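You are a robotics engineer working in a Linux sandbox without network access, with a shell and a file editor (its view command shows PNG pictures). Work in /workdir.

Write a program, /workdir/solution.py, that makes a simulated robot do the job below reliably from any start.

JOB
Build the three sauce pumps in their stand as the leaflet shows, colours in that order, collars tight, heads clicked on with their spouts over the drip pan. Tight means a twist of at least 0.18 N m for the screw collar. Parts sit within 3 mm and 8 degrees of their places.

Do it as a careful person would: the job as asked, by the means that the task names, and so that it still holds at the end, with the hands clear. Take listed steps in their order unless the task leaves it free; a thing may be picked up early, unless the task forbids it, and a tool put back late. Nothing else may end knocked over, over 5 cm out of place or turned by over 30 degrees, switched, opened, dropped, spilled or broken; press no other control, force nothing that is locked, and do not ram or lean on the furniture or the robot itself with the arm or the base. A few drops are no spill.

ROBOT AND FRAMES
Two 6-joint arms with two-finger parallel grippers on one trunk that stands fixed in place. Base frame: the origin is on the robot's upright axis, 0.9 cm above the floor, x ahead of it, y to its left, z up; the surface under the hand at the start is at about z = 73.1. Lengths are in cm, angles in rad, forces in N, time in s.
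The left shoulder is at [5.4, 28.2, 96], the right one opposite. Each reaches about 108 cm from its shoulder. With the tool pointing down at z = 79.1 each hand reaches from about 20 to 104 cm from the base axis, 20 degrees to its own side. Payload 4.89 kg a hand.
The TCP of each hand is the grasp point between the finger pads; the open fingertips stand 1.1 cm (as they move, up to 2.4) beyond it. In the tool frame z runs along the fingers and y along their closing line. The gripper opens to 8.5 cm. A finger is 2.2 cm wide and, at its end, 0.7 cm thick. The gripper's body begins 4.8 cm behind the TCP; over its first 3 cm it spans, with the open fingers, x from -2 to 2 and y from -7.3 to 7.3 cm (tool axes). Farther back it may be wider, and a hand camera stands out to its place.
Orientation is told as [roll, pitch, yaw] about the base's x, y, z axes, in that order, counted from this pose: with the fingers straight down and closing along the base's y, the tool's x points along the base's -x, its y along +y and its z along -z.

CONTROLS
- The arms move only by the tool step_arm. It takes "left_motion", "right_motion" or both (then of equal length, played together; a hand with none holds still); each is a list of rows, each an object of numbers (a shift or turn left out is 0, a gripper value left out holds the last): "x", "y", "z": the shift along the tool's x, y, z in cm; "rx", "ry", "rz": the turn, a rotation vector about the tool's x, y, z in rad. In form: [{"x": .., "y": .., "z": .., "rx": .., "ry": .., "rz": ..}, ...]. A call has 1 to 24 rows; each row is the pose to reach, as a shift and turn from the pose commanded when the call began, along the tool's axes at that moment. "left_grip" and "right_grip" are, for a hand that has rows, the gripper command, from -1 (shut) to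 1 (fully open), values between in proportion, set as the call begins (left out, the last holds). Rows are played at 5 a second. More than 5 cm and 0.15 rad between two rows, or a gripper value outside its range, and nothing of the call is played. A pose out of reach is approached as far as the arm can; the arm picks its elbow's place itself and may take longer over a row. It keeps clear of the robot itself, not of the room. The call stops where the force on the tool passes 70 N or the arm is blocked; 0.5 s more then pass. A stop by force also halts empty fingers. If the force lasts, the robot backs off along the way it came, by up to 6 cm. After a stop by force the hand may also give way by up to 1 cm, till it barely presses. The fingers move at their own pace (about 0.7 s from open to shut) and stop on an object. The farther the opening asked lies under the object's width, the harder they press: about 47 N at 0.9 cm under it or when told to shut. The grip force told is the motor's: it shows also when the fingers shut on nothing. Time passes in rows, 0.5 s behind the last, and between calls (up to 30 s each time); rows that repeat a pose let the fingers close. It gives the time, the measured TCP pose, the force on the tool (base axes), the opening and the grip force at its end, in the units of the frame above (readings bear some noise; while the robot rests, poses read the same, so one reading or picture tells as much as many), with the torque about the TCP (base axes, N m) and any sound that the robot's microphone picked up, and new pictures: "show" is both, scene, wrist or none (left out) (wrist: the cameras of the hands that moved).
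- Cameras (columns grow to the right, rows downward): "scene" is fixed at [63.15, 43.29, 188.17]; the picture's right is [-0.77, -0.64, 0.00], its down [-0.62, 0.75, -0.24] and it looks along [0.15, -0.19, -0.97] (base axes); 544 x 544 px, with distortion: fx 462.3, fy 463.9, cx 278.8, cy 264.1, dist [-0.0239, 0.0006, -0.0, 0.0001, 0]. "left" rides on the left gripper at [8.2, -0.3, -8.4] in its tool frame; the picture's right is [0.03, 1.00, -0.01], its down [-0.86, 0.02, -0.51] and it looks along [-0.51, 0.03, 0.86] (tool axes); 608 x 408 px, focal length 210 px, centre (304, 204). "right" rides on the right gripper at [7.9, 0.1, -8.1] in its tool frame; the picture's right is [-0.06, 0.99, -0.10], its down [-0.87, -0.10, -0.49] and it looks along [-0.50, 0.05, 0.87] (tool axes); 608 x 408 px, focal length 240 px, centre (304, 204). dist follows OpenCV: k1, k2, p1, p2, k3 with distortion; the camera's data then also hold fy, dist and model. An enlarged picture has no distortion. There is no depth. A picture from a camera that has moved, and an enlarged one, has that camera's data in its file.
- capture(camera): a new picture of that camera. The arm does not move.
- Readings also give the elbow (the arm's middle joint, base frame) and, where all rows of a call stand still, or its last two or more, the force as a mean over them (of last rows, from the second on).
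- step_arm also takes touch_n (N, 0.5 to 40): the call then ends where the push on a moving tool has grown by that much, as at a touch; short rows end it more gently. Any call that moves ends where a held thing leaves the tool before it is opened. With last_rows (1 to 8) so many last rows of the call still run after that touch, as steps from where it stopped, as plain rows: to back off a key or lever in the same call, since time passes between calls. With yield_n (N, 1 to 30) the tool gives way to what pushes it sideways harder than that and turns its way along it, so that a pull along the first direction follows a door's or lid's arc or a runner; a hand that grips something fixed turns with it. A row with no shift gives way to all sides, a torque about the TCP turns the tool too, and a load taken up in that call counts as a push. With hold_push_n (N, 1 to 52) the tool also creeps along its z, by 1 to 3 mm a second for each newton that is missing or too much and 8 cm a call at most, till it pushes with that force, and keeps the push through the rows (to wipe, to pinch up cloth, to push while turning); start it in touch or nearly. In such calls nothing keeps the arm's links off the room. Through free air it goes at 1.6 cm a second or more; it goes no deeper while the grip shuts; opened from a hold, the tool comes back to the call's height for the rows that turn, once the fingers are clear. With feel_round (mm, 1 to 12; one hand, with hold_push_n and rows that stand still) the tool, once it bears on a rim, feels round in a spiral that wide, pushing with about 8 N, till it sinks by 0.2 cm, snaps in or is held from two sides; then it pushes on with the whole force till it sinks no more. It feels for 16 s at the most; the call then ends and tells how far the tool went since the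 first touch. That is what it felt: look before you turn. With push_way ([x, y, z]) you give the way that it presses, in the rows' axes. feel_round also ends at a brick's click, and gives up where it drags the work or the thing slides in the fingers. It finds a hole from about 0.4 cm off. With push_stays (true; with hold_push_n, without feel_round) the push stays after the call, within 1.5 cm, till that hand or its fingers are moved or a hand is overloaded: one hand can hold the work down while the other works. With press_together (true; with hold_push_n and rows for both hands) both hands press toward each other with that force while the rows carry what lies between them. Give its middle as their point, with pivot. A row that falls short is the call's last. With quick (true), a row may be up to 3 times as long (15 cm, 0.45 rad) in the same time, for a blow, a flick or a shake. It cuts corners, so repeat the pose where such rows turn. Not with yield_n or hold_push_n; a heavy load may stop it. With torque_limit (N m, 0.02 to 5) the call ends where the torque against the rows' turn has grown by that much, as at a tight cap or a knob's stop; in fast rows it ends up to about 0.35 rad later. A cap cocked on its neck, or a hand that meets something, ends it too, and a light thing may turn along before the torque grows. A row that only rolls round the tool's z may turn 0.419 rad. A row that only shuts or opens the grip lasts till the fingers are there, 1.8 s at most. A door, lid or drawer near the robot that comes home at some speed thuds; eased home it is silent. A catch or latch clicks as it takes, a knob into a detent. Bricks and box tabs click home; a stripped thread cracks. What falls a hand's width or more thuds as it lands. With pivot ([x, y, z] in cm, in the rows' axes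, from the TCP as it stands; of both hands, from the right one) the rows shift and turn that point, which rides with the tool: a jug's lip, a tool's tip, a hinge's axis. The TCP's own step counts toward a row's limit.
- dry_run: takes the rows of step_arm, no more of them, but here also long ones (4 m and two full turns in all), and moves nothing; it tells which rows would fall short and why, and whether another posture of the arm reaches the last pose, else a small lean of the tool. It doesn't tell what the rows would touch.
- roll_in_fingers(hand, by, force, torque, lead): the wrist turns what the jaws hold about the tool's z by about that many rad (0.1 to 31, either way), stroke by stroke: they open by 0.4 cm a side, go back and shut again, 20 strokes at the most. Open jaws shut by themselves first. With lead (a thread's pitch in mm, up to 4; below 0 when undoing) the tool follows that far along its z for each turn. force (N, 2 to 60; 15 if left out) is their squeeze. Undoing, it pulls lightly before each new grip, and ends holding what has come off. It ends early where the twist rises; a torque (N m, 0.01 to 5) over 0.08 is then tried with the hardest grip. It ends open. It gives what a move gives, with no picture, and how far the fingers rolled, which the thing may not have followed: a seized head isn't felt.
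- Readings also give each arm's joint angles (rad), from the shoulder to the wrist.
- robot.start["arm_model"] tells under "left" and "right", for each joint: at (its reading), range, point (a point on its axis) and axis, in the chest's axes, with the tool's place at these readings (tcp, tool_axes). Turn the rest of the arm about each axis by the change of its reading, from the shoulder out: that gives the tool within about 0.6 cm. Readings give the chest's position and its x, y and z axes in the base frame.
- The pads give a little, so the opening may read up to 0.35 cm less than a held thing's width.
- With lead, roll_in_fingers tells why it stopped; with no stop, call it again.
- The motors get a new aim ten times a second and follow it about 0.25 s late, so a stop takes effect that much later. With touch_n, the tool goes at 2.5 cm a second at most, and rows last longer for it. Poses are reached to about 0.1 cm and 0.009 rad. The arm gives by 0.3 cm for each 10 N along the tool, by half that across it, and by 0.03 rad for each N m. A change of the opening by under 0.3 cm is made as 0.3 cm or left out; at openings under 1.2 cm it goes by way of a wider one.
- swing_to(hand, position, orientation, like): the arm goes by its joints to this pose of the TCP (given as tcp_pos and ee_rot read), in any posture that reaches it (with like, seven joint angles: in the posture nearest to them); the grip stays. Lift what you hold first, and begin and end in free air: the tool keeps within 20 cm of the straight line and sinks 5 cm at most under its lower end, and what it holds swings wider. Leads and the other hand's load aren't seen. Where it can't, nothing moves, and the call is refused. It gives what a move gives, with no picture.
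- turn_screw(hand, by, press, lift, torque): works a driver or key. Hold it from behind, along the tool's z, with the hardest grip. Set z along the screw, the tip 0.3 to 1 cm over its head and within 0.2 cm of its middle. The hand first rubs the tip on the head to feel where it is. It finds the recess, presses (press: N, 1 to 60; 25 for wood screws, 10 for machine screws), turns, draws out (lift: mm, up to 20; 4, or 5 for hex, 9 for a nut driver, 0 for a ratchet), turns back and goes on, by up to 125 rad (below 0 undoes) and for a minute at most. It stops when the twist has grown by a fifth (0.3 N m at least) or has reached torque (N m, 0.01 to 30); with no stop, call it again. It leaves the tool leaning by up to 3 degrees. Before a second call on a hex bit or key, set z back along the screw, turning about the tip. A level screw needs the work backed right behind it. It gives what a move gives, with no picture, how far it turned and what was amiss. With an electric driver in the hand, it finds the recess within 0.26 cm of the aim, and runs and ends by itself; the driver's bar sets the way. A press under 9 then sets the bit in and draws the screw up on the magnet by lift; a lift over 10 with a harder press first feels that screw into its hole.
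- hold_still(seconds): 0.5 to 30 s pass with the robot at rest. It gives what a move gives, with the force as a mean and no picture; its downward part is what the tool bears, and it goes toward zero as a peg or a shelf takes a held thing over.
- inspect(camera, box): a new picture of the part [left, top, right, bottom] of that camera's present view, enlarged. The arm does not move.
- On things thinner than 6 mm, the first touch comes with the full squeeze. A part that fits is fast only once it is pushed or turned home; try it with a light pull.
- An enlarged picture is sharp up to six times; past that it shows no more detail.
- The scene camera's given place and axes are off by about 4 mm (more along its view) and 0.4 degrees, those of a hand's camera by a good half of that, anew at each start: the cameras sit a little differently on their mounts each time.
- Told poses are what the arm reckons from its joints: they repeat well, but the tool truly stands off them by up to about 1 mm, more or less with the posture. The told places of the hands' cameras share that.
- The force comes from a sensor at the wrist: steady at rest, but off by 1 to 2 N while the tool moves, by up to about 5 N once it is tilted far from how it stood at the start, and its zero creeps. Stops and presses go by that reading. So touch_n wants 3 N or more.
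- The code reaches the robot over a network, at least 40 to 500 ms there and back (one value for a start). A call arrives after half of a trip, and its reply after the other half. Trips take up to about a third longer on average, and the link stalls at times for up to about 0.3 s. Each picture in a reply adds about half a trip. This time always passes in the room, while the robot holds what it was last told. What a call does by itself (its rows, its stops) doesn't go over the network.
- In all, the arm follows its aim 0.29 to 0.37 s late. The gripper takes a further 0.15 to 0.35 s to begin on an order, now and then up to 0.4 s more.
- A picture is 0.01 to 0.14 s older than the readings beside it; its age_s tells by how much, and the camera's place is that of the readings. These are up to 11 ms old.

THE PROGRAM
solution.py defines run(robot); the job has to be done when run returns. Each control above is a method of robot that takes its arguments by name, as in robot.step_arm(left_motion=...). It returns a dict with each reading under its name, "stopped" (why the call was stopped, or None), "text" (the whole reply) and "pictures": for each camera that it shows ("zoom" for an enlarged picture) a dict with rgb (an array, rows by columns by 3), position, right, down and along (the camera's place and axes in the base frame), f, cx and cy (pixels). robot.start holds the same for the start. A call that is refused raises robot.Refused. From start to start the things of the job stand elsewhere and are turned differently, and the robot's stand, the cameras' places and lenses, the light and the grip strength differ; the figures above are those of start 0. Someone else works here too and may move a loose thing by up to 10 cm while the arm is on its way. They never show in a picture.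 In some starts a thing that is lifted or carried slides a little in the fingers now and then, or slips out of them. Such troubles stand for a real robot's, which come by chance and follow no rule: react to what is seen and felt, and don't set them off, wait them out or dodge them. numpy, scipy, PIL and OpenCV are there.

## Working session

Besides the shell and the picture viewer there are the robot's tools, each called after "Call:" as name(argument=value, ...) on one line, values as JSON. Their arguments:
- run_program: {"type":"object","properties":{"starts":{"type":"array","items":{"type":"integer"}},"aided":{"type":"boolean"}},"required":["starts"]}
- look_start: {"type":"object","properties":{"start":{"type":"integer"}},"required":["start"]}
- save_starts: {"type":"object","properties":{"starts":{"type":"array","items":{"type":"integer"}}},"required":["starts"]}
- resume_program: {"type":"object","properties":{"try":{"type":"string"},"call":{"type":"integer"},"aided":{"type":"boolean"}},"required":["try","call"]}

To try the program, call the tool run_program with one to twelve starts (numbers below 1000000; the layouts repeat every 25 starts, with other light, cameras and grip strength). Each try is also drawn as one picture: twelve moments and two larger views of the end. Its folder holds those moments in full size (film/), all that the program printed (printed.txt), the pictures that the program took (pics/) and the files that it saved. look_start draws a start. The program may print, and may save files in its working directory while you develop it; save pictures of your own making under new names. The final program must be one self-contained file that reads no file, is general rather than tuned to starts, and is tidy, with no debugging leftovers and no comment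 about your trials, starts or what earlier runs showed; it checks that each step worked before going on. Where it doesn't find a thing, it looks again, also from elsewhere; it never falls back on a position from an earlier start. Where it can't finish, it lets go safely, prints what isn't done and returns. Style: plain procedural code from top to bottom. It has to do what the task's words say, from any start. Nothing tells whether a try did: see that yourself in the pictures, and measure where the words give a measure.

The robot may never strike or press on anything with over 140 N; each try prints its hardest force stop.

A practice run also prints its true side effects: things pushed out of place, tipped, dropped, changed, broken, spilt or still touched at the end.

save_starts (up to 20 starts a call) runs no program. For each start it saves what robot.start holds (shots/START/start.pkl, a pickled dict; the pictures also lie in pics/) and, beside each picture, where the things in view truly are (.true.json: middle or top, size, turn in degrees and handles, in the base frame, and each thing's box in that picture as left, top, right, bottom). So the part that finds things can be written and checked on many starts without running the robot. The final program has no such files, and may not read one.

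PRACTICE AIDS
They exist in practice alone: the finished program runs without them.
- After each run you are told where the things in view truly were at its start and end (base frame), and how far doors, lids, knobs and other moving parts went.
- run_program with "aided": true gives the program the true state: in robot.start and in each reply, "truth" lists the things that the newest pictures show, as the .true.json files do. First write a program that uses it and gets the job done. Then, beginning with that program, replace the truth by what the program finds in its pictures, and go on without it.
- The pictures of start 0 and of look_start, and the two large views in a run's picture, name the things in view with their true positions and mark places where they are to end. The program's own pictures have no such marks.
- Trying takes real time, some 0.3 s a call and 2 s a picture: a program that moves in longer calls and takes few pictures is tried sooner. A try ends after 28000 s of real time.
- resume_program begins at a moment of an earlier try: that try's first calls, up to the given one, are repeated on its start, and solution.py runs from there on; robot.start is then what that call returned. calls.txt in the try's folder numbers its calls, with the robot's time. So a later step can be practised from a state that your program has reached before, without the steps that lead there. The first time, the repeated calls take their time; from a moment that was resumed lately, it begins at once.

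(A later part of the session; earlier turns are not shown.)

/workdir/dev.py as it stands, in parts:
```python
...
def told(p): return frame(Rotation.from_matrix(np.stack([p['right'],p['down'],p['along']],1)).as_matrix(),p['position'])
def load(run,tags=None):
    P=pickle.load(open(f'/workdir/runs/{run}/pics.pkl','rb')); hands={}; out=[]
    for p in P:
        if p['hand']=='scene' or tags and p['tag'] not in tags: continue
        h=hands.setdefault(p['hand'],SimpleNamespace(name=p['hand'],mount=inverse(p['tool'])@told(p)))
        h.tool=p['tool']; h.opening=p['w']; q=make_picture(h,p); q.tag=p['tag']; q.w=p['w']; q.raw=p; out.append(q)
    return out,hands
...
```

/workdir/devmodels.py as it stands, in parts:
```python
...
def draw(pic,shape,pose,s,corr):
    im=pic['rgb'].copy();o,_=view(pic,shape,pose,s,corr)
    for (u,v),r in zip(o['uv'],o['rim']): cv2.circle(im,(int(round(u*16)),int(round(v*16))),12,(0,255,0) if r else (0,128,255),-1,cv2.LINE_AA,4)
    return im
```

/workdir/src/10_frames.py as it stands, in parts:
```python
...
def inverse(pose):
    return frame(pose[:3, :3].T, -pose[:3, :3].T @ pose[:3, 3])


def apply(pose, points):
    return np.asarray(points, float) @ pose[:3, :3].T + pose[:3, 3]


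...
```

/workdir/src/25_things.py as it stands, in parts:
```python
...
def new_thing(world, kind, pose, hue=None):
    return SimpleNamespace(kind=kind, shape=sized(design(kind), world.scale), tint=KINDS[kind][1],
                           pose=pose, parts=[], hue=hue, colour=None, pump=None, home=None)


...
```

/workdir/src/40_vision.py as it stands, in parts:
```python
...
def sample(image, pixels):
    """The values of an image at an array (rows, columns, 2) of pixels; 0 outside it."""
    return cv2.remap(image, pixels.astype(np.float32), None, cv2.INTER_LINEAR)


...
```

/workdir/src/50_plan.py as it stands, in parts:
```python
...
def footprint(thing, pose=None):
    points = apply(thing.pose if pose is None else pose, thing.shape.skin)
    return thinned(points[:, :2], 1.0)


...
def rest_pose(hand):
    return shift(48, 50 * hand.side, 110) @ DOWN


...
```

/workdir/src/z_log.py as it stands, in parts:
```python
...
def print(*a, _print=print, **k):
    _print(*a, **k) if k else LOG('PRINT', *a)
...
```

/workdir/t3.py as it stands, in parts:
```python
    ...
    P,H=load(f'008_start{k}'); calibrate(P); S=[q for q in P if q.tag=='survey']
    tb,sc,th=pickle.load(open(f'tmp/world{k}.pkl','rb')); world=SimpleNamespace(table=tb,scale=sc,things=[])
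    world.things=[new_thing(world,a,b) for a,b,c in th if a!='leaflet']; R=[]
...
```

```bash
cd /workdir && cat src/80_job.py src/z_log.py
```

```text
# ----------------------------------------------------------------------------
# Building a part in
# ----------------------------------------------------------------------------

# The leaflet's steps in their order: each kind's place in the stand (y, z), how far above that it
# first meets its counterpart, what it is lined up with, and the pushes that may take it home.
STEPS = {
    "plate": (-0.08, 2.52, 1.68, "stand", (5,)),
    "pan": (-4.46, 0.72, 0.85, "stand", (5,)),
    "bottle": (3.55, 0.74, 4.26, "stand", (8,)),
    "barrel": (3.55, 2.27, 9.55, "bottle", (8, 16)),
    "plunger": (3.55, 9.95, 3.42, "barrel", (20, 30, 40, 50)),
    "collar": (3.55, 10.7, 6.75, "barrel", (8,)),
    "head": (3.55, 16.18, 1.27, "collar", (14, 20, 26, 33, 41, 50)),
}
THREAD = 0.96
TWIST = 0.3


def holder_of(world, part):
    return next(thing for thing in all_of(world, STEPS[part.kind][3])
                if thing.kind == "stand" or thing.pump == part.pump)


def place_of(world, part, near=None):
    """Where a part belongs; of the turns that look alike, the one nearest to a pose."""
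    y, z = STEPS[part.kind][:2]
    pose = all_of(world, "stand")[0].pose @ shift(*np.multiply((POCKETS[part.pump], y, z), world.scale))
    if holder_of(world, part).kind != "stand":
        pose[:2, 3] = holder_of(world, part).pose[:2, 3]
    order = KINDS[part.kind][2] or 360
    turn = yaw_of(inverse(pose) @ (part.pose if near is None else near))
    return pose @ spin(z=round(turn * order / math.tau) * math.tau / order)


def height_of(world, part):
    """How high a part is above its place."""
    return part.pose[2, 3] - place_of(world, part)[2, 3]


def line_up(world, hand, goal):
    """Hold a part over its place and measure both; give the tool's pose with the part home."""
    part, holder = hand.load, holder_of(world, hand.load)
    depth = STEPS[part.kind][2] * world.scale
    for _ in range(3):
        before = goal @ inverse(hand.hold)
        mouth = apply(goal, box(-4, 4, -4, 4, min(depth - 3, 0), depth))
        picture = hover(world, hand, goal, depth + 3, [mouth])
        if refit(holder, [picture], world.things, IN_PLACE) < 0.3:
            raise Mishap(f"the {holder.kind} is not seen under the {part.kind}")
        goal = place_of(world, part, goal)
        distance, angle = apart(before, goal @ inverse(hand.hold))
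        if distance < 0.3 and angle < 0.04:
            break
    return goal @ inverse(hand.hold)


def lower_in(world, hand, tool):
    """Lower a part toward its place till it bears; a plate passes in front of the stand's wall."""
    depth = STEPS[hand.load.kind][2] * world.scale
    ahead = -0.35 * all_of(world, "stand")[0].pose[:3, 1] * (hand.load.kind == "plate")
    path = [hand.aim]
    for offset, step in ((ahead + (depth + 2) * UP, 0.5), (ahead + (depth + 0.35) * UP, 0.4),
                         ((depth + 0.35) * UP, 0.2), ((depth - 0.4) * UP, 0.1),
                         (0.4 * UP, 0.3), (-0.6 * UP, 0.1)):
        path += between(hand, path[-1], shift(*offset) @ tool, step)
    play(hand, path[1:], touch_n=4)


def push(hand, force, **feeling):
    """Push the load straight down with a force."""
    way = [float(part) for part in -hand.aim[2, :3]]
    play(hand, [hand.aim] * 8, hold_push_n=force, push_way=way, **feeling)


def screw_on(world, hand):
    """Take the collar anew along its axis and turn it till the twist rises."""
    collar, hand.load = hand.load, None
    set_opening(hand, hand.width + 0.8)
    seat = place_of(world, collar)
    tool = frame(np.eye(3), seat[:3, 3]) @ spin(z=yaw_of(hand.tool @ spin(z=math.pi / 2)) - math.pi / 2)
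    move(hand, shift(z=height_of(world, collar) + 0.4 + fingertip(hand.width)) @ tool @ DOWN, 0.5)
    for _ in range(3):
        note(hand, hand.robot.roll_in_fingers(hand=hand.name, by=20, force=25, torque=TWIST, lead=3.8))
        hand.aim = hand.tool
        if "torque asked" in hand.reply["text"]:
            place(collar, seat)
            return True
    return False


def drive_home(world, hand):
    """Push the held part in till it sinks no more or clicks, screw a collar tight, and let go."""
    part, clicks = hand.load, hand.clicks
    for force in STEPS[part.kind][4]:
        for _ in range(6):
            before = height_of(world, part)
            push(hand, force)
            sinking = -0.5 < height_of(world, part) < before - 0.12
            if hand.clicks > clicks or not sinking:
                break
        if hand.clicks > clicks or (part.kind != "head" and height_of(world, part) < 0.2):
            break
    if part.kind == "collar":
        part.fast = screw_on(world, hand)
    else:
        part.fast = part.kind != "head" or hand.clicks > clicks
    release(hand)


def put_in(world, hand, goal):
    """Start a part into its counterpart, feeling for the opening if need be, and drive it home."""
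    part = hand.load
    depth = STEPS[part.kind][2] * world.scale
    entered = {"plunger": depth - 0.4, "head": depth - 0.3, "collar": THREAD + 0.5}.get(part.kind, 0.5)
    for attempt in range(3):
        lower_in(world, hand, line_up(world, hand, goal))
        if height_of(world, part) > entered and part.kind != "plate":
            push(hand, min(STEPS[part.kind][4][0], 14))
        if entered < height_of(world, part) < depth + 0.45:
            push(hand, min(STEPS[part.kind][4][0], 14), feel_round=2 + attempt)
        if height_of(world, part) < entered:
            return drive_home(world, hand)
        move(hand, shift(z=depth + 2 - height_of(world, part)) @ hand.aim, 0.5)
    raise Mishap(f"the {part.kind} does not go in")


def has_entered(world, part):
    """Whether a part stands straight in or on its counterpart."""
    off = inverse(place_of(world, part)) @ part.pose
    return (length(off[:2, 3]) < 0.4 and off[2, 2] > 0.99
            and -0.5 < off[2, 3] < STEPS[part.kind][2] * world.scale - 0.2)


def build_in(world, part):
    """Take a part to its place; one that has entered it already is only driven home."""
    goals = alike_poses(part, place_of(world, part))
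    plan = has_entered(world, part) and plan_move(world, part, goals[:1])
    if not plan:
        return carry(world, part, goals, finish=put_in)
    grasp(world, plan.hand, part, plan.grip)
    tool = shift(z=height_of(world, part)) @ goals[0] @ inverse(plan.hand.hold)
    move(plan.hand, tool, torque_limit=0.4)
    return drive_home(world, plan.hand)


def misplaced(world, parts):
    """Look at the stand from two sides; give those of the parts that are not at their places."""
    point = np.mean([apply(place_of(world, part), part.shape.corners.max(axis=0) * UP)
                     for part in parts], axis=0)
    pictures = two_looks(world, point, 13, slants=(0.6, 0.8))
    wrong = []
    for part in parts:
        detach(world, part)
        last, seat = part.pose, place_of(world, part)
        place(part, seat)
        share = refit(part, pictures, world.things, SEATED)
        off = inverse(seat) @ part.pose
        if share > 0.4 and length(off[:3, 3]) < 0.3 and length(turn_of(off)) < 0.1:
            place(part, seat @ shift(*off[:2, 3]) @ spin(z=yaw_of(off)))
            holder_of(world, part).parts.append(part)
        else:
            place(part, part.pose if share > 0.4 else last)
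            wrong.append(part)
    return wrong


# ----------------------------------------------------------------------------
# The job
# ----------------------------------------------------------------------------

def building_site(world):
    """Where the stand should be, so that the fewest parts need to be moved twice."""
    stand = all_of(world, "stand")[0]
    others = without(world.things, stand)
    prints = [footprint(thing) for thing in others]
    takers = [(grip_costs(world, grips_of(thing), [thing.pose])[0] < 0.9).any(axis=1)
              if thing.kind in STEPS else np.ones(2, bool) for thing in others]
    prices = np.array([{"plate": 30, "plunger": 30, "pan": 1.5}.get(thing.kind, 1)
                       if thing.kind in STEPS else 100 for thing in others])
    half = stand.shape.corners[:, :2].max(axis=0)
    tops = np.array([shift(x * world.scale, 3.55 * world.scale, 27) @ DOWN for x in POCKETS])
    sites = [shift(x, y, world.table) @ spin(z=-math.pi / 2)
             for x in range(60, 90, 2) for y in range(-16, 40, 2)]
    costs = []
    for site in sites:
        builders = np.array([posture(hand, site @ tops).stretch.max() < 79.5 for hand in world.hands])
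        room = np.array([(np.abs((points - site[:2, 3]) @ site[:2, :2]) - half).max(axis=1).min()
                         for points in prints])
        margin = inside_table(world, apply(site, stand.shape.corners)[:, :2]).min()
        twice = np.maximum(ramp(room, 4, 2.5), ~(takers & builders).any(axis=1))
        costs.append(prices @ twice + 50 * (margin < -1) + ramp(margin, 5, -1)
                     + 3 * (not builders.all()))
    return sites[np.argmin(costs)]


def set_stand(world):
    """Clear a site that the arms reach, set the stand there and measure it."""
    stand = all_of(world, "stand")[0]
    site = building_site(world)
    ground = footprint(stand, site)
    for thing in without(world.things, stand):
        if cKDTree(ground).query(footprint(thing))[0].min() < 2.5:
            carry(world, thing, *free_poses(world, thing, [ground]))
    carry(world, stand, site[None])
    for hand in world.hands[::-1]:
        calibrate(world, hand, stand)


def next_part(world, kind, pump):
    """The part of a kind for a pump: that of its colour, or the one that is easiest to take."""
    def difficulty(part):
        tree = obstacles(without(world.things, part))
        return grip_costs(world, grips_of(part), [part.pose], tree).min()

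    return min((part for part in all_of(world, kind)
                if part.pump is None and part.colour in (None, world.order[pump])), key=difficulty)


def do_step(world, kind):
    """Build in all parts of a kind, and put right those that don't sit as they should."""
    for pump in (1,) if kind == "pan" else (0, 1, 2):
        part = next_part(world, kind, pump)
        part.pump = pump
        build_in(world, part)
    for _ in range(3):
        parts = all_of(world, kind)
        wrong = misplaced(world, parts)
        wrong += [part for part in without(parts, *wrong) if not part.fast]
        if not wrong:
            return
        for part in wrong:
            print(f"a {kind} is not home; trying again")
            find_again(world, part)
            build_in(world, part)
    raise RuntimeError(f"a {kind} is not home")


def new_world(robot):
    hands = []
    for name, side in (("left", 1), ("right", -1)):
        hand = SimpleNamespace(robot=robot, name=name, side=side, load=None, clicks=0)
        note(hand, robot.start)
        shot = robot.capture(camera=name)["pictures"][name]
        axes = Rotation.from_matrix(np.transpose([shot["right"], shot["down"], shot["along"]]))
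        hand.aim = hand.tool
        hand.mount = inverse(hand.tool) @ frame(axes.as_matrix(), shot["position"])
        hand.lens = make_picture(hand, shot)
        hands.append(hand)
    return SimpleNamespace(hands=hands, things=[], table=None, scale=0.96, border=None)


def run(robot):
    world = new_world(robot)
    steps = list(STEPS)
    survey(world)
    world.border = ConvexHull(np.concatenate([footprint(thing) for thing in world.things])).equations
    world.order = read_leaflet(world)
    set_stand(world)
    for kind in steps:
        do_step(world, kind)
    for rack in all_of(world, "rack"):
        if rack.home is not None:
            carry(world, rack, rack.home[None])
    for hand in world.hands:
        take_turn(world, hand)

# ---- development harness: logging, overlays, checkpoints (never part of the final file) ----
import pickle, time, os, traceback
np.set_printoptions(suppress=True, linewidth=200, precision=2)
_D = SimpleNamespace(calls=0, clock=0, log=None, world=None, n=0, raw=[], depth=0)
def LOG(*a):
    print('%d@%.0f' % (_D.calls, _D.clock), *a, file=_D.log, flush=True)
def _p(T):
    return '%s t%.0f y%.0f' % (T[:3, 3].round(2), math.degrees(math.acos(min(1, abs(T[2, 2])))), math.degrees(yaw_of(T)))
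def _nm(t): return getattr(t, 'kind', 'pads') + ((getattr(t, 'colour', None) or '')[:1].upper())
class _Robot:
    def __init__(s, r): s.r = r; s.start = r.start; s.Refused = r.Refused
    def __getattr__(s, n):
        def call(**k):
            r = getattr(s.r, n)(**k); _D.calls += 1; _D.clock = r.get('clock', _D.clock); _D.last = r
            if n not in ('capture', 'inspect'):
                ex = [l for l in r['text'].split('\n') if not l.startswith(('left_', 'right_', 'chest', 'clock', 'left joints', 'right joints'))]
                h = k.get('hand') or ('left' if 'left_motion' in k else 'right')
                g = {a: b for a, b in k.items() if not a.endswith(('_motion', '_grip'))}
                ex = [l for l in ex if 'as much as was asked' not in l]
                if ex: LOG('   ~', g, r[h + '_tcp_pos'], 'F', r[h + '_contact_force'], 'M', r[h + '_ft_torque'], 'w', r[h + '_grip_width'], ' | '.join(ex))
            return r
        return call
def _wrap(name, after=None, before=None):
    f = globals().get(name)
    if not f: return
    def g(*a, **k):
        b = before(*a, **k) if before else None
        t0 = time.process_time(); r = f(*a, **k); _D.dt = time.process_time() - t0
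        if after: after(r, b, *a, **k)
        return r
    globals()[name] = g
def _pic(r, b, hand, shot):
    r.call = _D.calls
    _D.raw.append(dict(call=_D.calls, hand=hand.name, tool=hand.tool, w=hand.opening, mount=hand.mount, **{k: shot[k] for k in ('f', 'cx', 'cy')}))
def _refit(r, b, thing, pictures, others, play, pivot=None):
    _D.depth -= 1; _fit(r, b, thing, pictures, others, pivot=pivot, play=play)
def _fit(r, b, thing, pictures, others=(), *a, **k):
    if _D.depth: return
    d = apply(thing.pose, thing.shape.middle) - apply(b, thing.shape.middle)
    if k.get('pivot') is not None: d = d @ k['pivot'][:3, :3]
    LOG('  held' if k.get('pivot') is not None else '  seat' if k.get('play') is SEATED else '  fit', _nm(thing), '%.2f' % r, 'd', d.round(2), '%.1fdeg' % math.degrees(apart(b, thing.pose)[1]), _p(thing.pose), *(['hue %.2f/%.2f' % (hue_of(colours_of(_D.world, thing, pictures)), thing.hue)] if getattr(thing, 'hue', None) is not None else []))
    _D.raw.append(dict(fit=_nm(thing), calls=[p.call for p in pictures], pose=thing.pose, before=b, scale=thing.shape.scale, mount=pictures[0].hand.mount, share=r, held=k.get('pivot') is not None, play=k.get('play'), others=[(o.kind, o.pose) for o in others if o is not thing]))
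    for pic in pictures[-2:]:
      if not hasattr(pic, 'drawn'): pic.drawn = (255 * (pic.rgb / 255.) ** .75).astype(np.uint8)
      v = edges_in_view(thing, pic, others)
      for (x, y), rim in zip(v.pixels, v.rim): cv2.circle(pic.drawn, (int(x * 16), int(y * 16)), 12, (0, 255, 0) if rim else (0, 160, 255), -1, cv2.LINE_AA, 4)
      cv2.imwrite('o%03d.jpg' % pic.call, pic.drawn[..., ::-1], [cv2.IMWRITE_JPEG_QUALITY, 80])
def _in(*a, **k): _D.depth += 1
def _searched(r, b, world, kind, pictures, *a, **k):
    s = [(_p(t.pose), round(match(world, t, pictures, play=FIXED, doubt=.03), 2)) for t in r[0]]; _D.depth -= 1
    LOG('search', kind, '%.0fs' % _D.dt, *s, ('doubt', r[1]) if r[1] else '')
def _table(r, b, world, *a): _D.depth -= 1; LOG('table', r, world.table, world.scale)
def _plan(r, b, world, thing, *a, **k):
    LOG('PLAN', _nm(thing), '%.0fs' % _D.dt, _p(thing.pose), *((r.hand.name, 'w%.1f' % r.grip.width, 'take', _p(thing.pose @ r.grip.pose), 'leave', _p(r.goal @ r.grip.pose), '' if r.final else 'VIA') if r else ['NONE']))
def CHECK(world, tag):
    strip = lambda o, bad: {k: v for k, v in vars(o).items() if k not in bad}
    pickle.dump(dict(calls=_D.calls, world=strip(world, ('hands', 'things')), hands=[strip(h, ('robot', 'lens', 'reply')) for h in world.hands],
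                     things=[dict(strip(t, ('shape',)), scale=t.shape.scale, parts=[[o is p for o in world.things].index(True) for p in t.parts]) for t in world.things]), open('c%03d.pkl' % _D.calls, 'wb'))
    LOG('== checkpoint', tag)
def RESTORE(robot, path):
    c = pickle.load(open(path, 'rb')); _D.calls = c['calls']; world = new_world(robot); vars(world).update(c['world'])
    for h, d in zip(world.hands, c['hands']): vars(h).update(d)
    for d in c['things']: world.things.append(SimpleNamespace(shape=sized(design(d['kind']), d.pop('scale')), **d))
    for t in world.things: t.parts = [world.things[i] for i in t.parts]
    return world
_wrap('refit', _refit, lambda t, *a, **k: (_in(), t.pose)[1])
_wrap('make_picture', _pic); _wrap('fit', _fit, lambda t, *a, **k: t.pose); _wrap('search', _searched, _in); _wrap('find_table', _table, _in); _wrap('plan_move', _plan)
_wrap('read_leaflet', lambda r, b, w: LOG('order', r)); _wrap('building_site', lambda r, b, w: LOG('site', _p(r)))
_wrap('calibrate', lambda r, b, w, h, t: LOG('CAL', h.name, t.kind, 'table %.2f scale %.4f' % (w.table, w.scale), (h.mount @ inverse(b))[:3, 3], turn_of(h.mount @ inverse(b)) * 1e3), lambda w, h, t: h.mount)
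def print(*a, _print=print, **k):
    _print(*a, **k) if k else LOG('PRINT', *a)
_wrap('grasp', lambda r, b, w, h, t, g: LOG('  grasped w %.2f/%.2f' % (h.opening, g.width)))
_wrap('lower_in', lambda r, b, w, h, t: LOG('  lowered', _nm(h.load), '%.2f' % height_of(w, h.load)))
_wrap('push', lambda r, b, h, f, **k: LOG('  pushed', f, k or '', '%.2f' % height_of(_D.world, h.load), 'F%.0f' % h.force[2], 'clicks', h.clicks))
def _chk(w, kind='stand'):
    h = w.hands[1]; move(h, h.aim); CHECK(w, kind)
_wrap('do_step', None, _chk); _wrap('set_stand', None, _chk)
_wrap('find_again', lambda r, b, w, t, *a: LOG('found again', _nm(t), _p(t.pose)), lambda w, t, *a: LOG('FIND AGAIN', _nm(t)))
_wrap('new_world', lambda r, b, *a: setattr(_D, 'world', r))
_run = run
def run(robot):
    _D.log = open('log.txt', 'w')
    try: _run(_Robot(robot))
    except Exception: LOG('CRASH', ' < '.join('%s:%d' % (f.name, f.lineno) for f in traceback.extract_tb(__import__('sys').exc_info()[2])[::-1] if f.name != 'g'), traceback.format_exc().split('\n')[-2])
    finally: pickle.dump(_D.raw, open('raw.pkl', 'wb')); LOG('cpu %.0f' % time.process_time())
```

```bash
cd /workdir && cat dev.py ed.py lg.sh ov.py; echo ---; cat t5.py | head -40; echo ---; cat src/x9.py; ls tmp | head -50 | tr '\n' ' '
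```

```text
# loads the sources for offline work
import pickle,glob,json,time,mont
for f in sorted(glob.glob('/workdir/src/[0-9]*.py')): exec(compile(open(f).read(),f,'exec'))
np.set_printoptions(suppress=True,linewidth=200)
def told(p): return frame(Rotation.from_matrix(np.stack([p['right'],p['down'],p['along']],1)).as_matrix(),p['position'])
def load(run,tags=None):
    P=pickle.load(open(f'/workdir/runs/{run}/pics.pkl','rb')); hands={}; out=[]
    for p in P:
        if p['hand']=='scene' or tags and p['tag'] not in tags: continue
        h=hands.setdefault(p['hand'],SimpleNamespace(name=p['hand'],mount=inverse(p['tool'])@told(p)))
        h.tool=p['tool']; h.opening=p['w']; q=make_picture(h,p); q.tag=p['tag']; q.w=p['w']; q.raw=p; out.append(q)
    return out,hands
def overlay(pic,things,others=(),k=1,gamma=1,r=10):
    im=(255*(pic.rgb/255.)**gamma).astype(np.uint8); im[pic.free==0]=im[pic.free==0]*0.7+(0,0,70)
    im=cv2.resize(im,None,fx=k,fy=k,interpolation=cv2.INTER_CUBIC)
    for t in things:
        v=edges_in_view(t,pic,others)
        for (x,y),rim in zip((v.pixels+.5)*k-.5,v.rim): cv2.circle(im,(int(round(x*16)),int(round(y*16))),r,(0,255,0) if rim else (0,160,255),-1,cv2.LINE_AA,4)
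    return im
import ov
from PIL import Image
def replay(run):
    """recorded fits of a run, and a getter for its pictures"""
    F=ov.files(run); R=[r for r in pickle.load(open(f'/workdir/runs/{run}/raw.pkl','rb')) if 'fit' in r]
    def pics(calls,mount=None):
        H={}; out=[]
        for c in calls:
            f,r=F[c]; h=H.setdefault(r['hand'],SimpleNamespace(name=r['hand'],mount=r['mount'] if mount is None else mount))
            h.tool=r['tool']; h.opening=r['w']; q=make_picture(h,dict(r,rgb=np.array(Image.open(f).convert('RGB')))); q.call=c; q.w=r['w']; out.append(q)
        return out
    return R,pics,F
def rebuild(r):
    kind=r['fit'].rstrip('RBY'); w=SimpleNamespace(scale=r['scale'])
    return new_thing(w,kind,r['before']),[new_thing(w,k,p) for k,p in r['others']]
def sub(path, old, new):
    path='/workdir/src/'+path; s=open(path).read(); assert s.count(old)==1,(path,old,s.count(old)); open(path,'w').write(s.replace(old,new))
def cut(path, a, b, new):
    path='/workdir/src/'+path; s=open(path).read(); i=s.index(a); j=s.index(b,i+1) if b else len(s); open(path,'w').write(s[:i]+new+s[j:])
#!/bin/sh
# lg.sh RUN from-call [grep -v pattern]
awk -v a=${2:-0} -F@ '$1+0>=a' /workdir/runs/$1/log.txt | grep -v "${3:-pads}" | sed -E "s/'push_way': \[[^]]*\]//; s/stopped in row ([0-9]+) \((left|right) hand\)/r\1/; s/the force on the tool changed by as much as was asked/touch/; s/; the commanded pose.*//; s/ +/ /g; s/'//g; s/\[ /[/g" | cut -c1-${W:-220}
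# python3 ov.py run cols scale call... : montage of overlay (or raw) pictures by call number
import sys,os,glob,pickle,mont
def files(run):
    R=[r for r in pickle.load(open(f'/workdir/runs/{run}/raw.pkl','rb')) if 'call' in r]
    F=sorted(glob.glob(f'/workdir/runs/{run}/pics/*.png'),key=lambda f:int(os.path.basename(f).split('_')[0]))
    return {r['call']:(f,r) for r,f in zip(R,F[len(F)-len(R):])}
if __name__=='__main__':
    out=[]
    if os.path.exists('tmp/a.png'): os.remove('tmp/a.png')
    for a in sys.argv[3:]:
        if '_' in a: run=a; F=files(run); continue
        c=min(F,key=lambda c:abs(c-int(a.rstrip('r')))); o=f'runs/{run}/o{c:03d}.jpg'
        out.append(o if os.path.exists(o) and not a.endswith('r') else F[c][0])
    mont.mont(out,'tmp/a.png',int(sys.argv[1]),float(sys.argv[2]))
---
from dev import *
import sys
ims=[]
for run,c in (('012_start0',190),('012_start6',145),('013_start0',292),('012_start0',210)):
    R,pics,F=replay(run); r=[r for r in R if r['calls']==[c] and r['held']][0]
    t,O=rebuild(r); P=pics([c]); s=refit(t,P,[],IN_FINGERS,P[0].tool)
    print(c,(turn_of(inverse(P[0].tool)@t.pose@inverse(r['before'])@P[0].tool)*57.3).round(1))
    ims.append(overlay(P[0],[t],[],k=1.3,gamma=.55,r=10))
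cv2.imwrite('tmp/a.png',np.vstack([np.hstack(ims[:2]),np.hstack(ims[2:])])[...,::-1])
---

def run(robot):
    world=RESTORE(robot,'/workdir/runs/012_start0/c259.pkl')
    for pump in (0,1):
        for kind in list(STEPS)[3:]:
            h=world.hands[1]; move(h,h.aim); CHECK(world,kind)
            build_in(world, kind, pump)
    for hand in world.hands: take_turn(world, hand)
a.png b.png c.png m0.png m1.png o1 o2 s0.png s1.png s10.png s11.png s2.png s3.png s4.png s5.png s6.png s7.png s8.png s9.png standfit.pkl world0.pkl world1.pkl world10.pkl world11.pkl world2.pkl world3.pkl world4.pkl world5.pkl world6.pkl world7.pkl world8.pkl world9.pkl 
```

```bash
cd /workdir && cat t4.py | head -40; python3 - <<'E'
import pickle
w=pickle.load(open('/workdir/tmp/world3.pkl','rb')); print(type(w), w.keys() if hasattr(w,'keys') else len(w)); 
print(str(w)[:600])
E
```

```text
from dev import *
import sys
for run in sys.argv[1:]:
    R,pics,F=replay(run); out=[]
    for r in R:
        if not r['held']: continue
        t,O=rebuild(r); P=pics(r['calls']); s=refit(t,P,[],IN_FINGERS,P[0].tool)
        d=(middle_of(t)-apply(r['before'],t.shape.middle))@P[0].tool[:3,:3]
        out.append('%d %s %.2f(%.2f) %s %.1f'%(P[0].call,r['fit'],s,r['share'],d.round(2),math.degrees(apart(r['before'],t.pose)[1])))
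    print(run,' | '.join(out))
<class 'list'> 3
[np.float64(74.93181129405806), np.float64(0.9415425801583215), [('pan', array([[ 1.02996840e-01, -9.94681683e-01, -3.29892262e-11,
         6.92009836e+01],
       [ 9.94681683e-01,  1.02996840e-01, -6.35684691e-12,
         1.83786978e+01],
       [ 9.72082522e-12, -3.21590439e-11,  1.00000000e+00,
         7.49318113e+01],
       [ 0.00000000e+00,  0.00000000e+00,  0.00000000e+00,
         1.00000000e+00]]), None), ('stand', array([[-9.78874593e-01, -2.04461563e-01, -1.03385539e-10,
         8.58110073e+01],
       [ 2.04461563e-01, -9.78874593e-01,  4.96520702e-10,
         1.48847897e+01]
```

```bash
cd /workdir && cat > sim.py <<'E'
# planner-only simulation on stored or shuffled layouts
from dev import *
import dev, sys
G=vars(dev)
def world_of(k):
    table,scale,T=pickle.load(open(f'tmp/world{k}.pkl','rb'))
    hands=[SimpleNamespace(name=n,side=s,load=None,opening=8.5) for n,s in (('left',1),('right',-1))]
    for h in hands: h.aim=h.tool=rest_pose(h)
    w=SimpleNamespace(hands=hands,things=[],table=table,scale=scale,order=['red','brown','yellow'])
    for kind,pose,col in T:
        t=new_thing(w,kind,pose); t.colour=col; w.things.append(t)
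    return w
if __name__=='__main__':
    import matplotlib; matplotlib.use('Agg'); import matplotlib.pyplot as plt
    fig,ax=plt.subplots(3,4,figsize=(20,9))
    for k,a in zip(range(12),ax.ravel()):
        w=world_of(k)
        for t in w.things:
            p=footprint(t); a.plot(-p[:,1],p[:,0],'.',ms=2)
        P=np.concatenate([footprint(t) for t in w.things]); print(k,P.min(0).round(),P.max(0).round(),[t.kind[:3] for t in w.things] if k==0 else len(w.things))
        a.set_aspect(1); a.set_xlim(-95,50); a.set_ylim(50,125); a.set_title(k); a.grid()
    plt.tight_layout(); plt.savefig('tmp/a.png',dpi=80)
E
python3 sim.py
```

```text
Traceback (most recent call last):
  File "/workdir/sim.py", line 14, in <module>
    import matplotlib; matplotlib.use('Agg'); import matplotlib.pyplot as plt
    ^^^^^^^^^^^^^^^^^
ModuleNotFoundError: No module named 'matplotlib'
```

View /workdir/tmp/a.png

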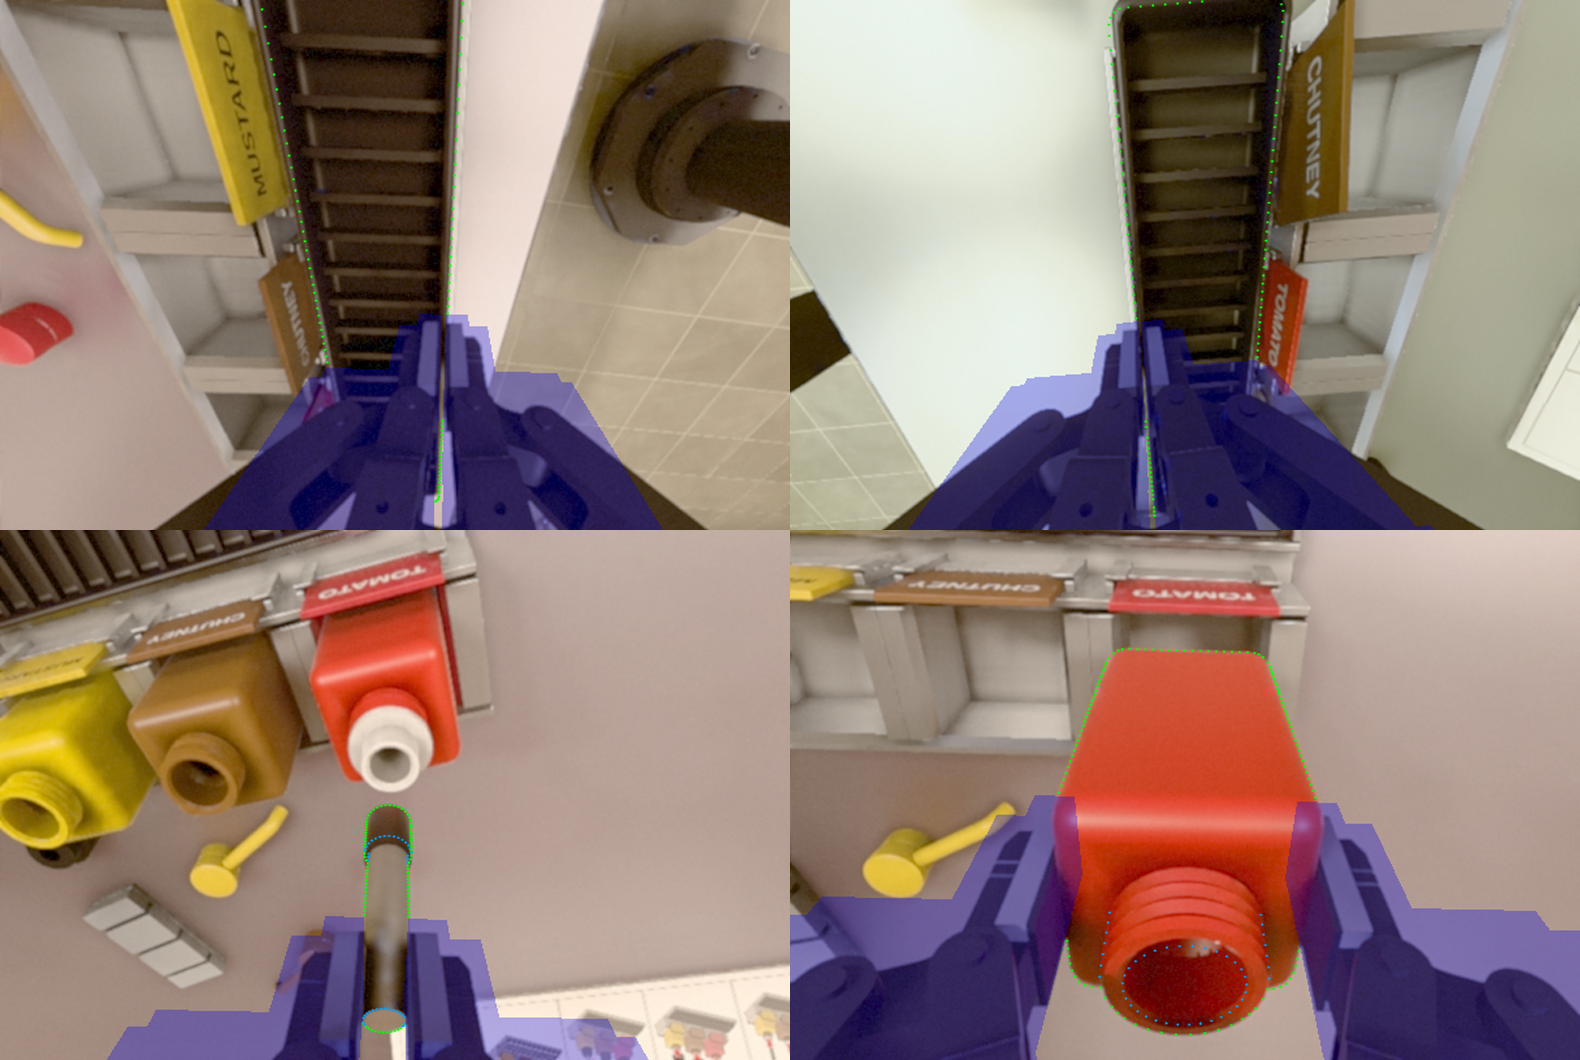

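```bash
cd /workdir && python3 - <<'E'
s=open('sim.py').read(); i=s.index("if __name__")
s=s[:i]+'''def draw(w,tag='',k=3):
    im=np.full((75*k,145*k,3),255,np.uint8)
    px=lambda p:np.stack([(95-p[:,1])*k,(125-p[:,0])*k],1).round().astype(int)
    for x in (57,80,100): cv2.line(im,*px(np.array([[x,95],[x,-50]])),(220,220,220))
    for y in (0,50): cv2.line(im,*px(np.array([[50,y],[125,y]])),(220,220,220))
    for t in w.things:
        c=dict(pan=(0,0,0),stand=(200,100,0),head=(0,0,255),bottle=(0,140,255),barrel=(0,160,0),collar=(0,0,0)).get(t.kind,(140,140,140))
        for p in px(footprint(t)): cv2.circle(im,p,1,c,-1)
    cv2.putText(im,str(tag),(5,15),0,.5,(0,0,0)); return im
if __name__=='__main__':
    I=[]
    for k in range(12):
        w=world_of(k); I.append(draw(w,k))
        P=np.concatenate([footprint(t) for t in w.things]); print(k,P.min(0).round(),P.max(0).round(),[t.kind[:3] for t in w.things] if k==0 else len(w.things))
    cv2.imwrite('tmp/a.png',np.vstack([np.hstack(I[r*3:r*3+3]) for r in range(4)]))
'''
open('sim.py','w').write(s)
E
python3 sim.py
```

```text
0 [ 60. -21.] [124.  76.] ['pan', 'sta', 'lea', 'rac', 'plu', 'plu', 'plu', 'bot', 'bot', 'bot', 'hea', 'hea', 'hea', 'col', 'col', 'col', 'pla', 'pla', 'pla', 'blo', 'bar', 'bar', 'bar']
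1 [ 59. -21.] [121.  80.] 23
2 [ 59. -39.] [120.  62.] 23
3 [ 59. -21.] [123.  57.] 23
4 [ 58. -29.] [117.  74.] 22
5 [ 67. -20.] [127.  80.] 23
6 [ 61. -29.] [120.  76.] 23
7 [ 63. -25.] [121.  74.] 22
8 [ 36. -56.] [102.  59.] 22
9 [ 65. -24.] [120.  71.] 22
10 [ 63. -34.] [124.  66.] 23
11 [ 60. -40.] [121.  68.] 23
```

View /workdir/tmp/a.png

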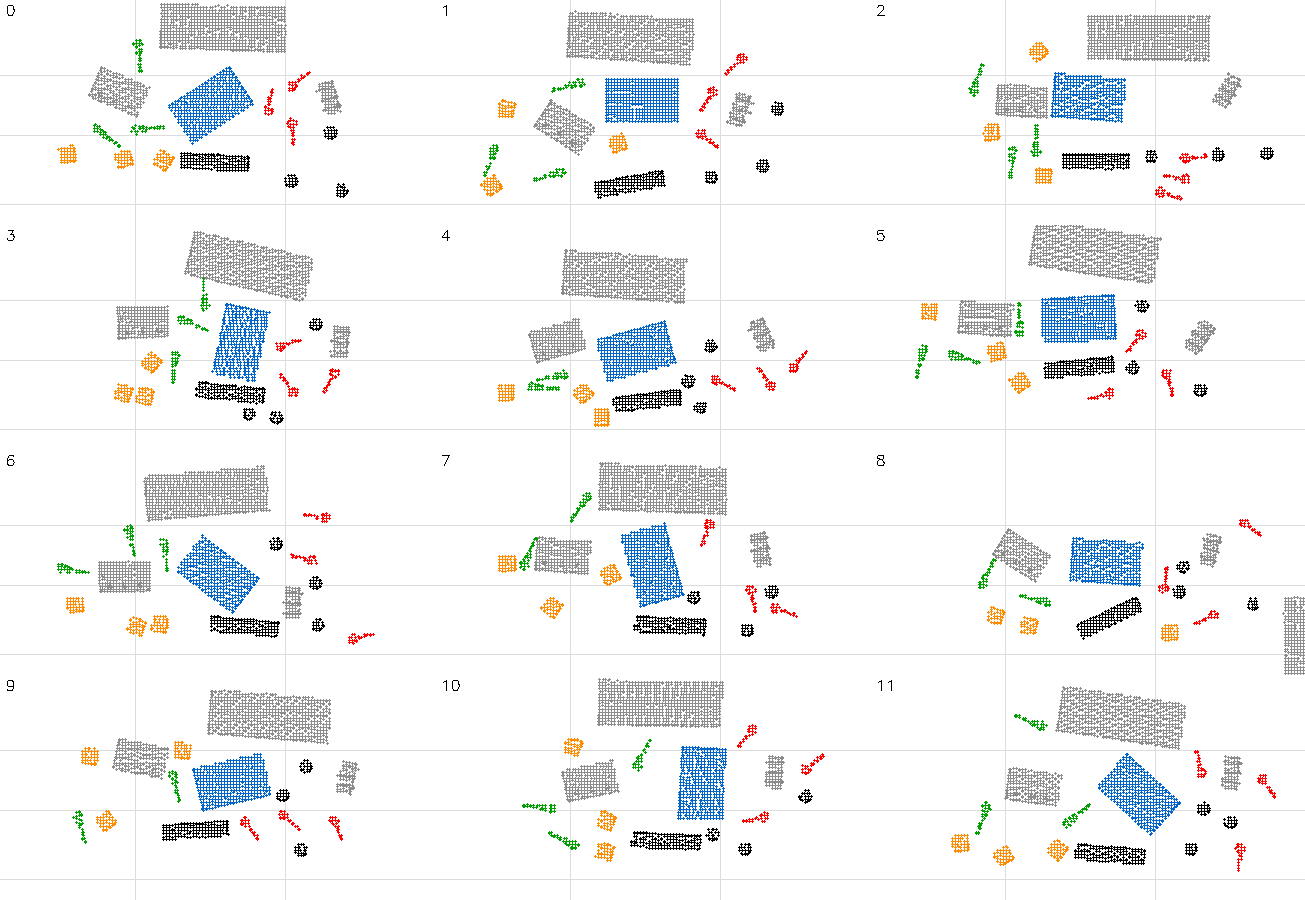

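```bash
cd /workdir && ls shots | tr '\n' ' '; cat > t6.py <<'E'
from sim import *
I=[]
for k in (2,3,5,8,9,11):
    s=pickle.load(open(f'shots/{k}/start.pkl','rb')); p=s['pictures']['scene']; w=world_of(k)
    K=2; X,Y=np.meshgrid(140-np.arange(100*K)/K,130-np.arange(220*K)/K,indexing='ij')
    P=np.stack([X,Y,0*X+w.table],-1); C=apply(inverse(told(p)),P); u=C[...,:2]/C[...,2:]; r2=(u**2).sum(-1,keepdims=True); u=u*(1+p['dist'][0]*r2)*p['f']+(p['cx'],p['cy'])
    im=sample(p['rgb'],u).copy()
    for x in (50,60,100): cv2.line(im,(0,(140-x)*K),(999,(140-x)*K),(0,255,0))
    for y in (-50,0,50,100): cv2.line(im,((130-y)*K,0),((130-y)*K,999),(0,255,0))
    I.append(im)
cv2.imwrite('tmp/a.png',np.vstack([np.hstack(I[r*2:r*2+2]) for r in range(3)])[...,::-1])
E
python3 t6.py
```

```text
0 1 10 11 12 2 3 4 5 6 7 8 9 
```

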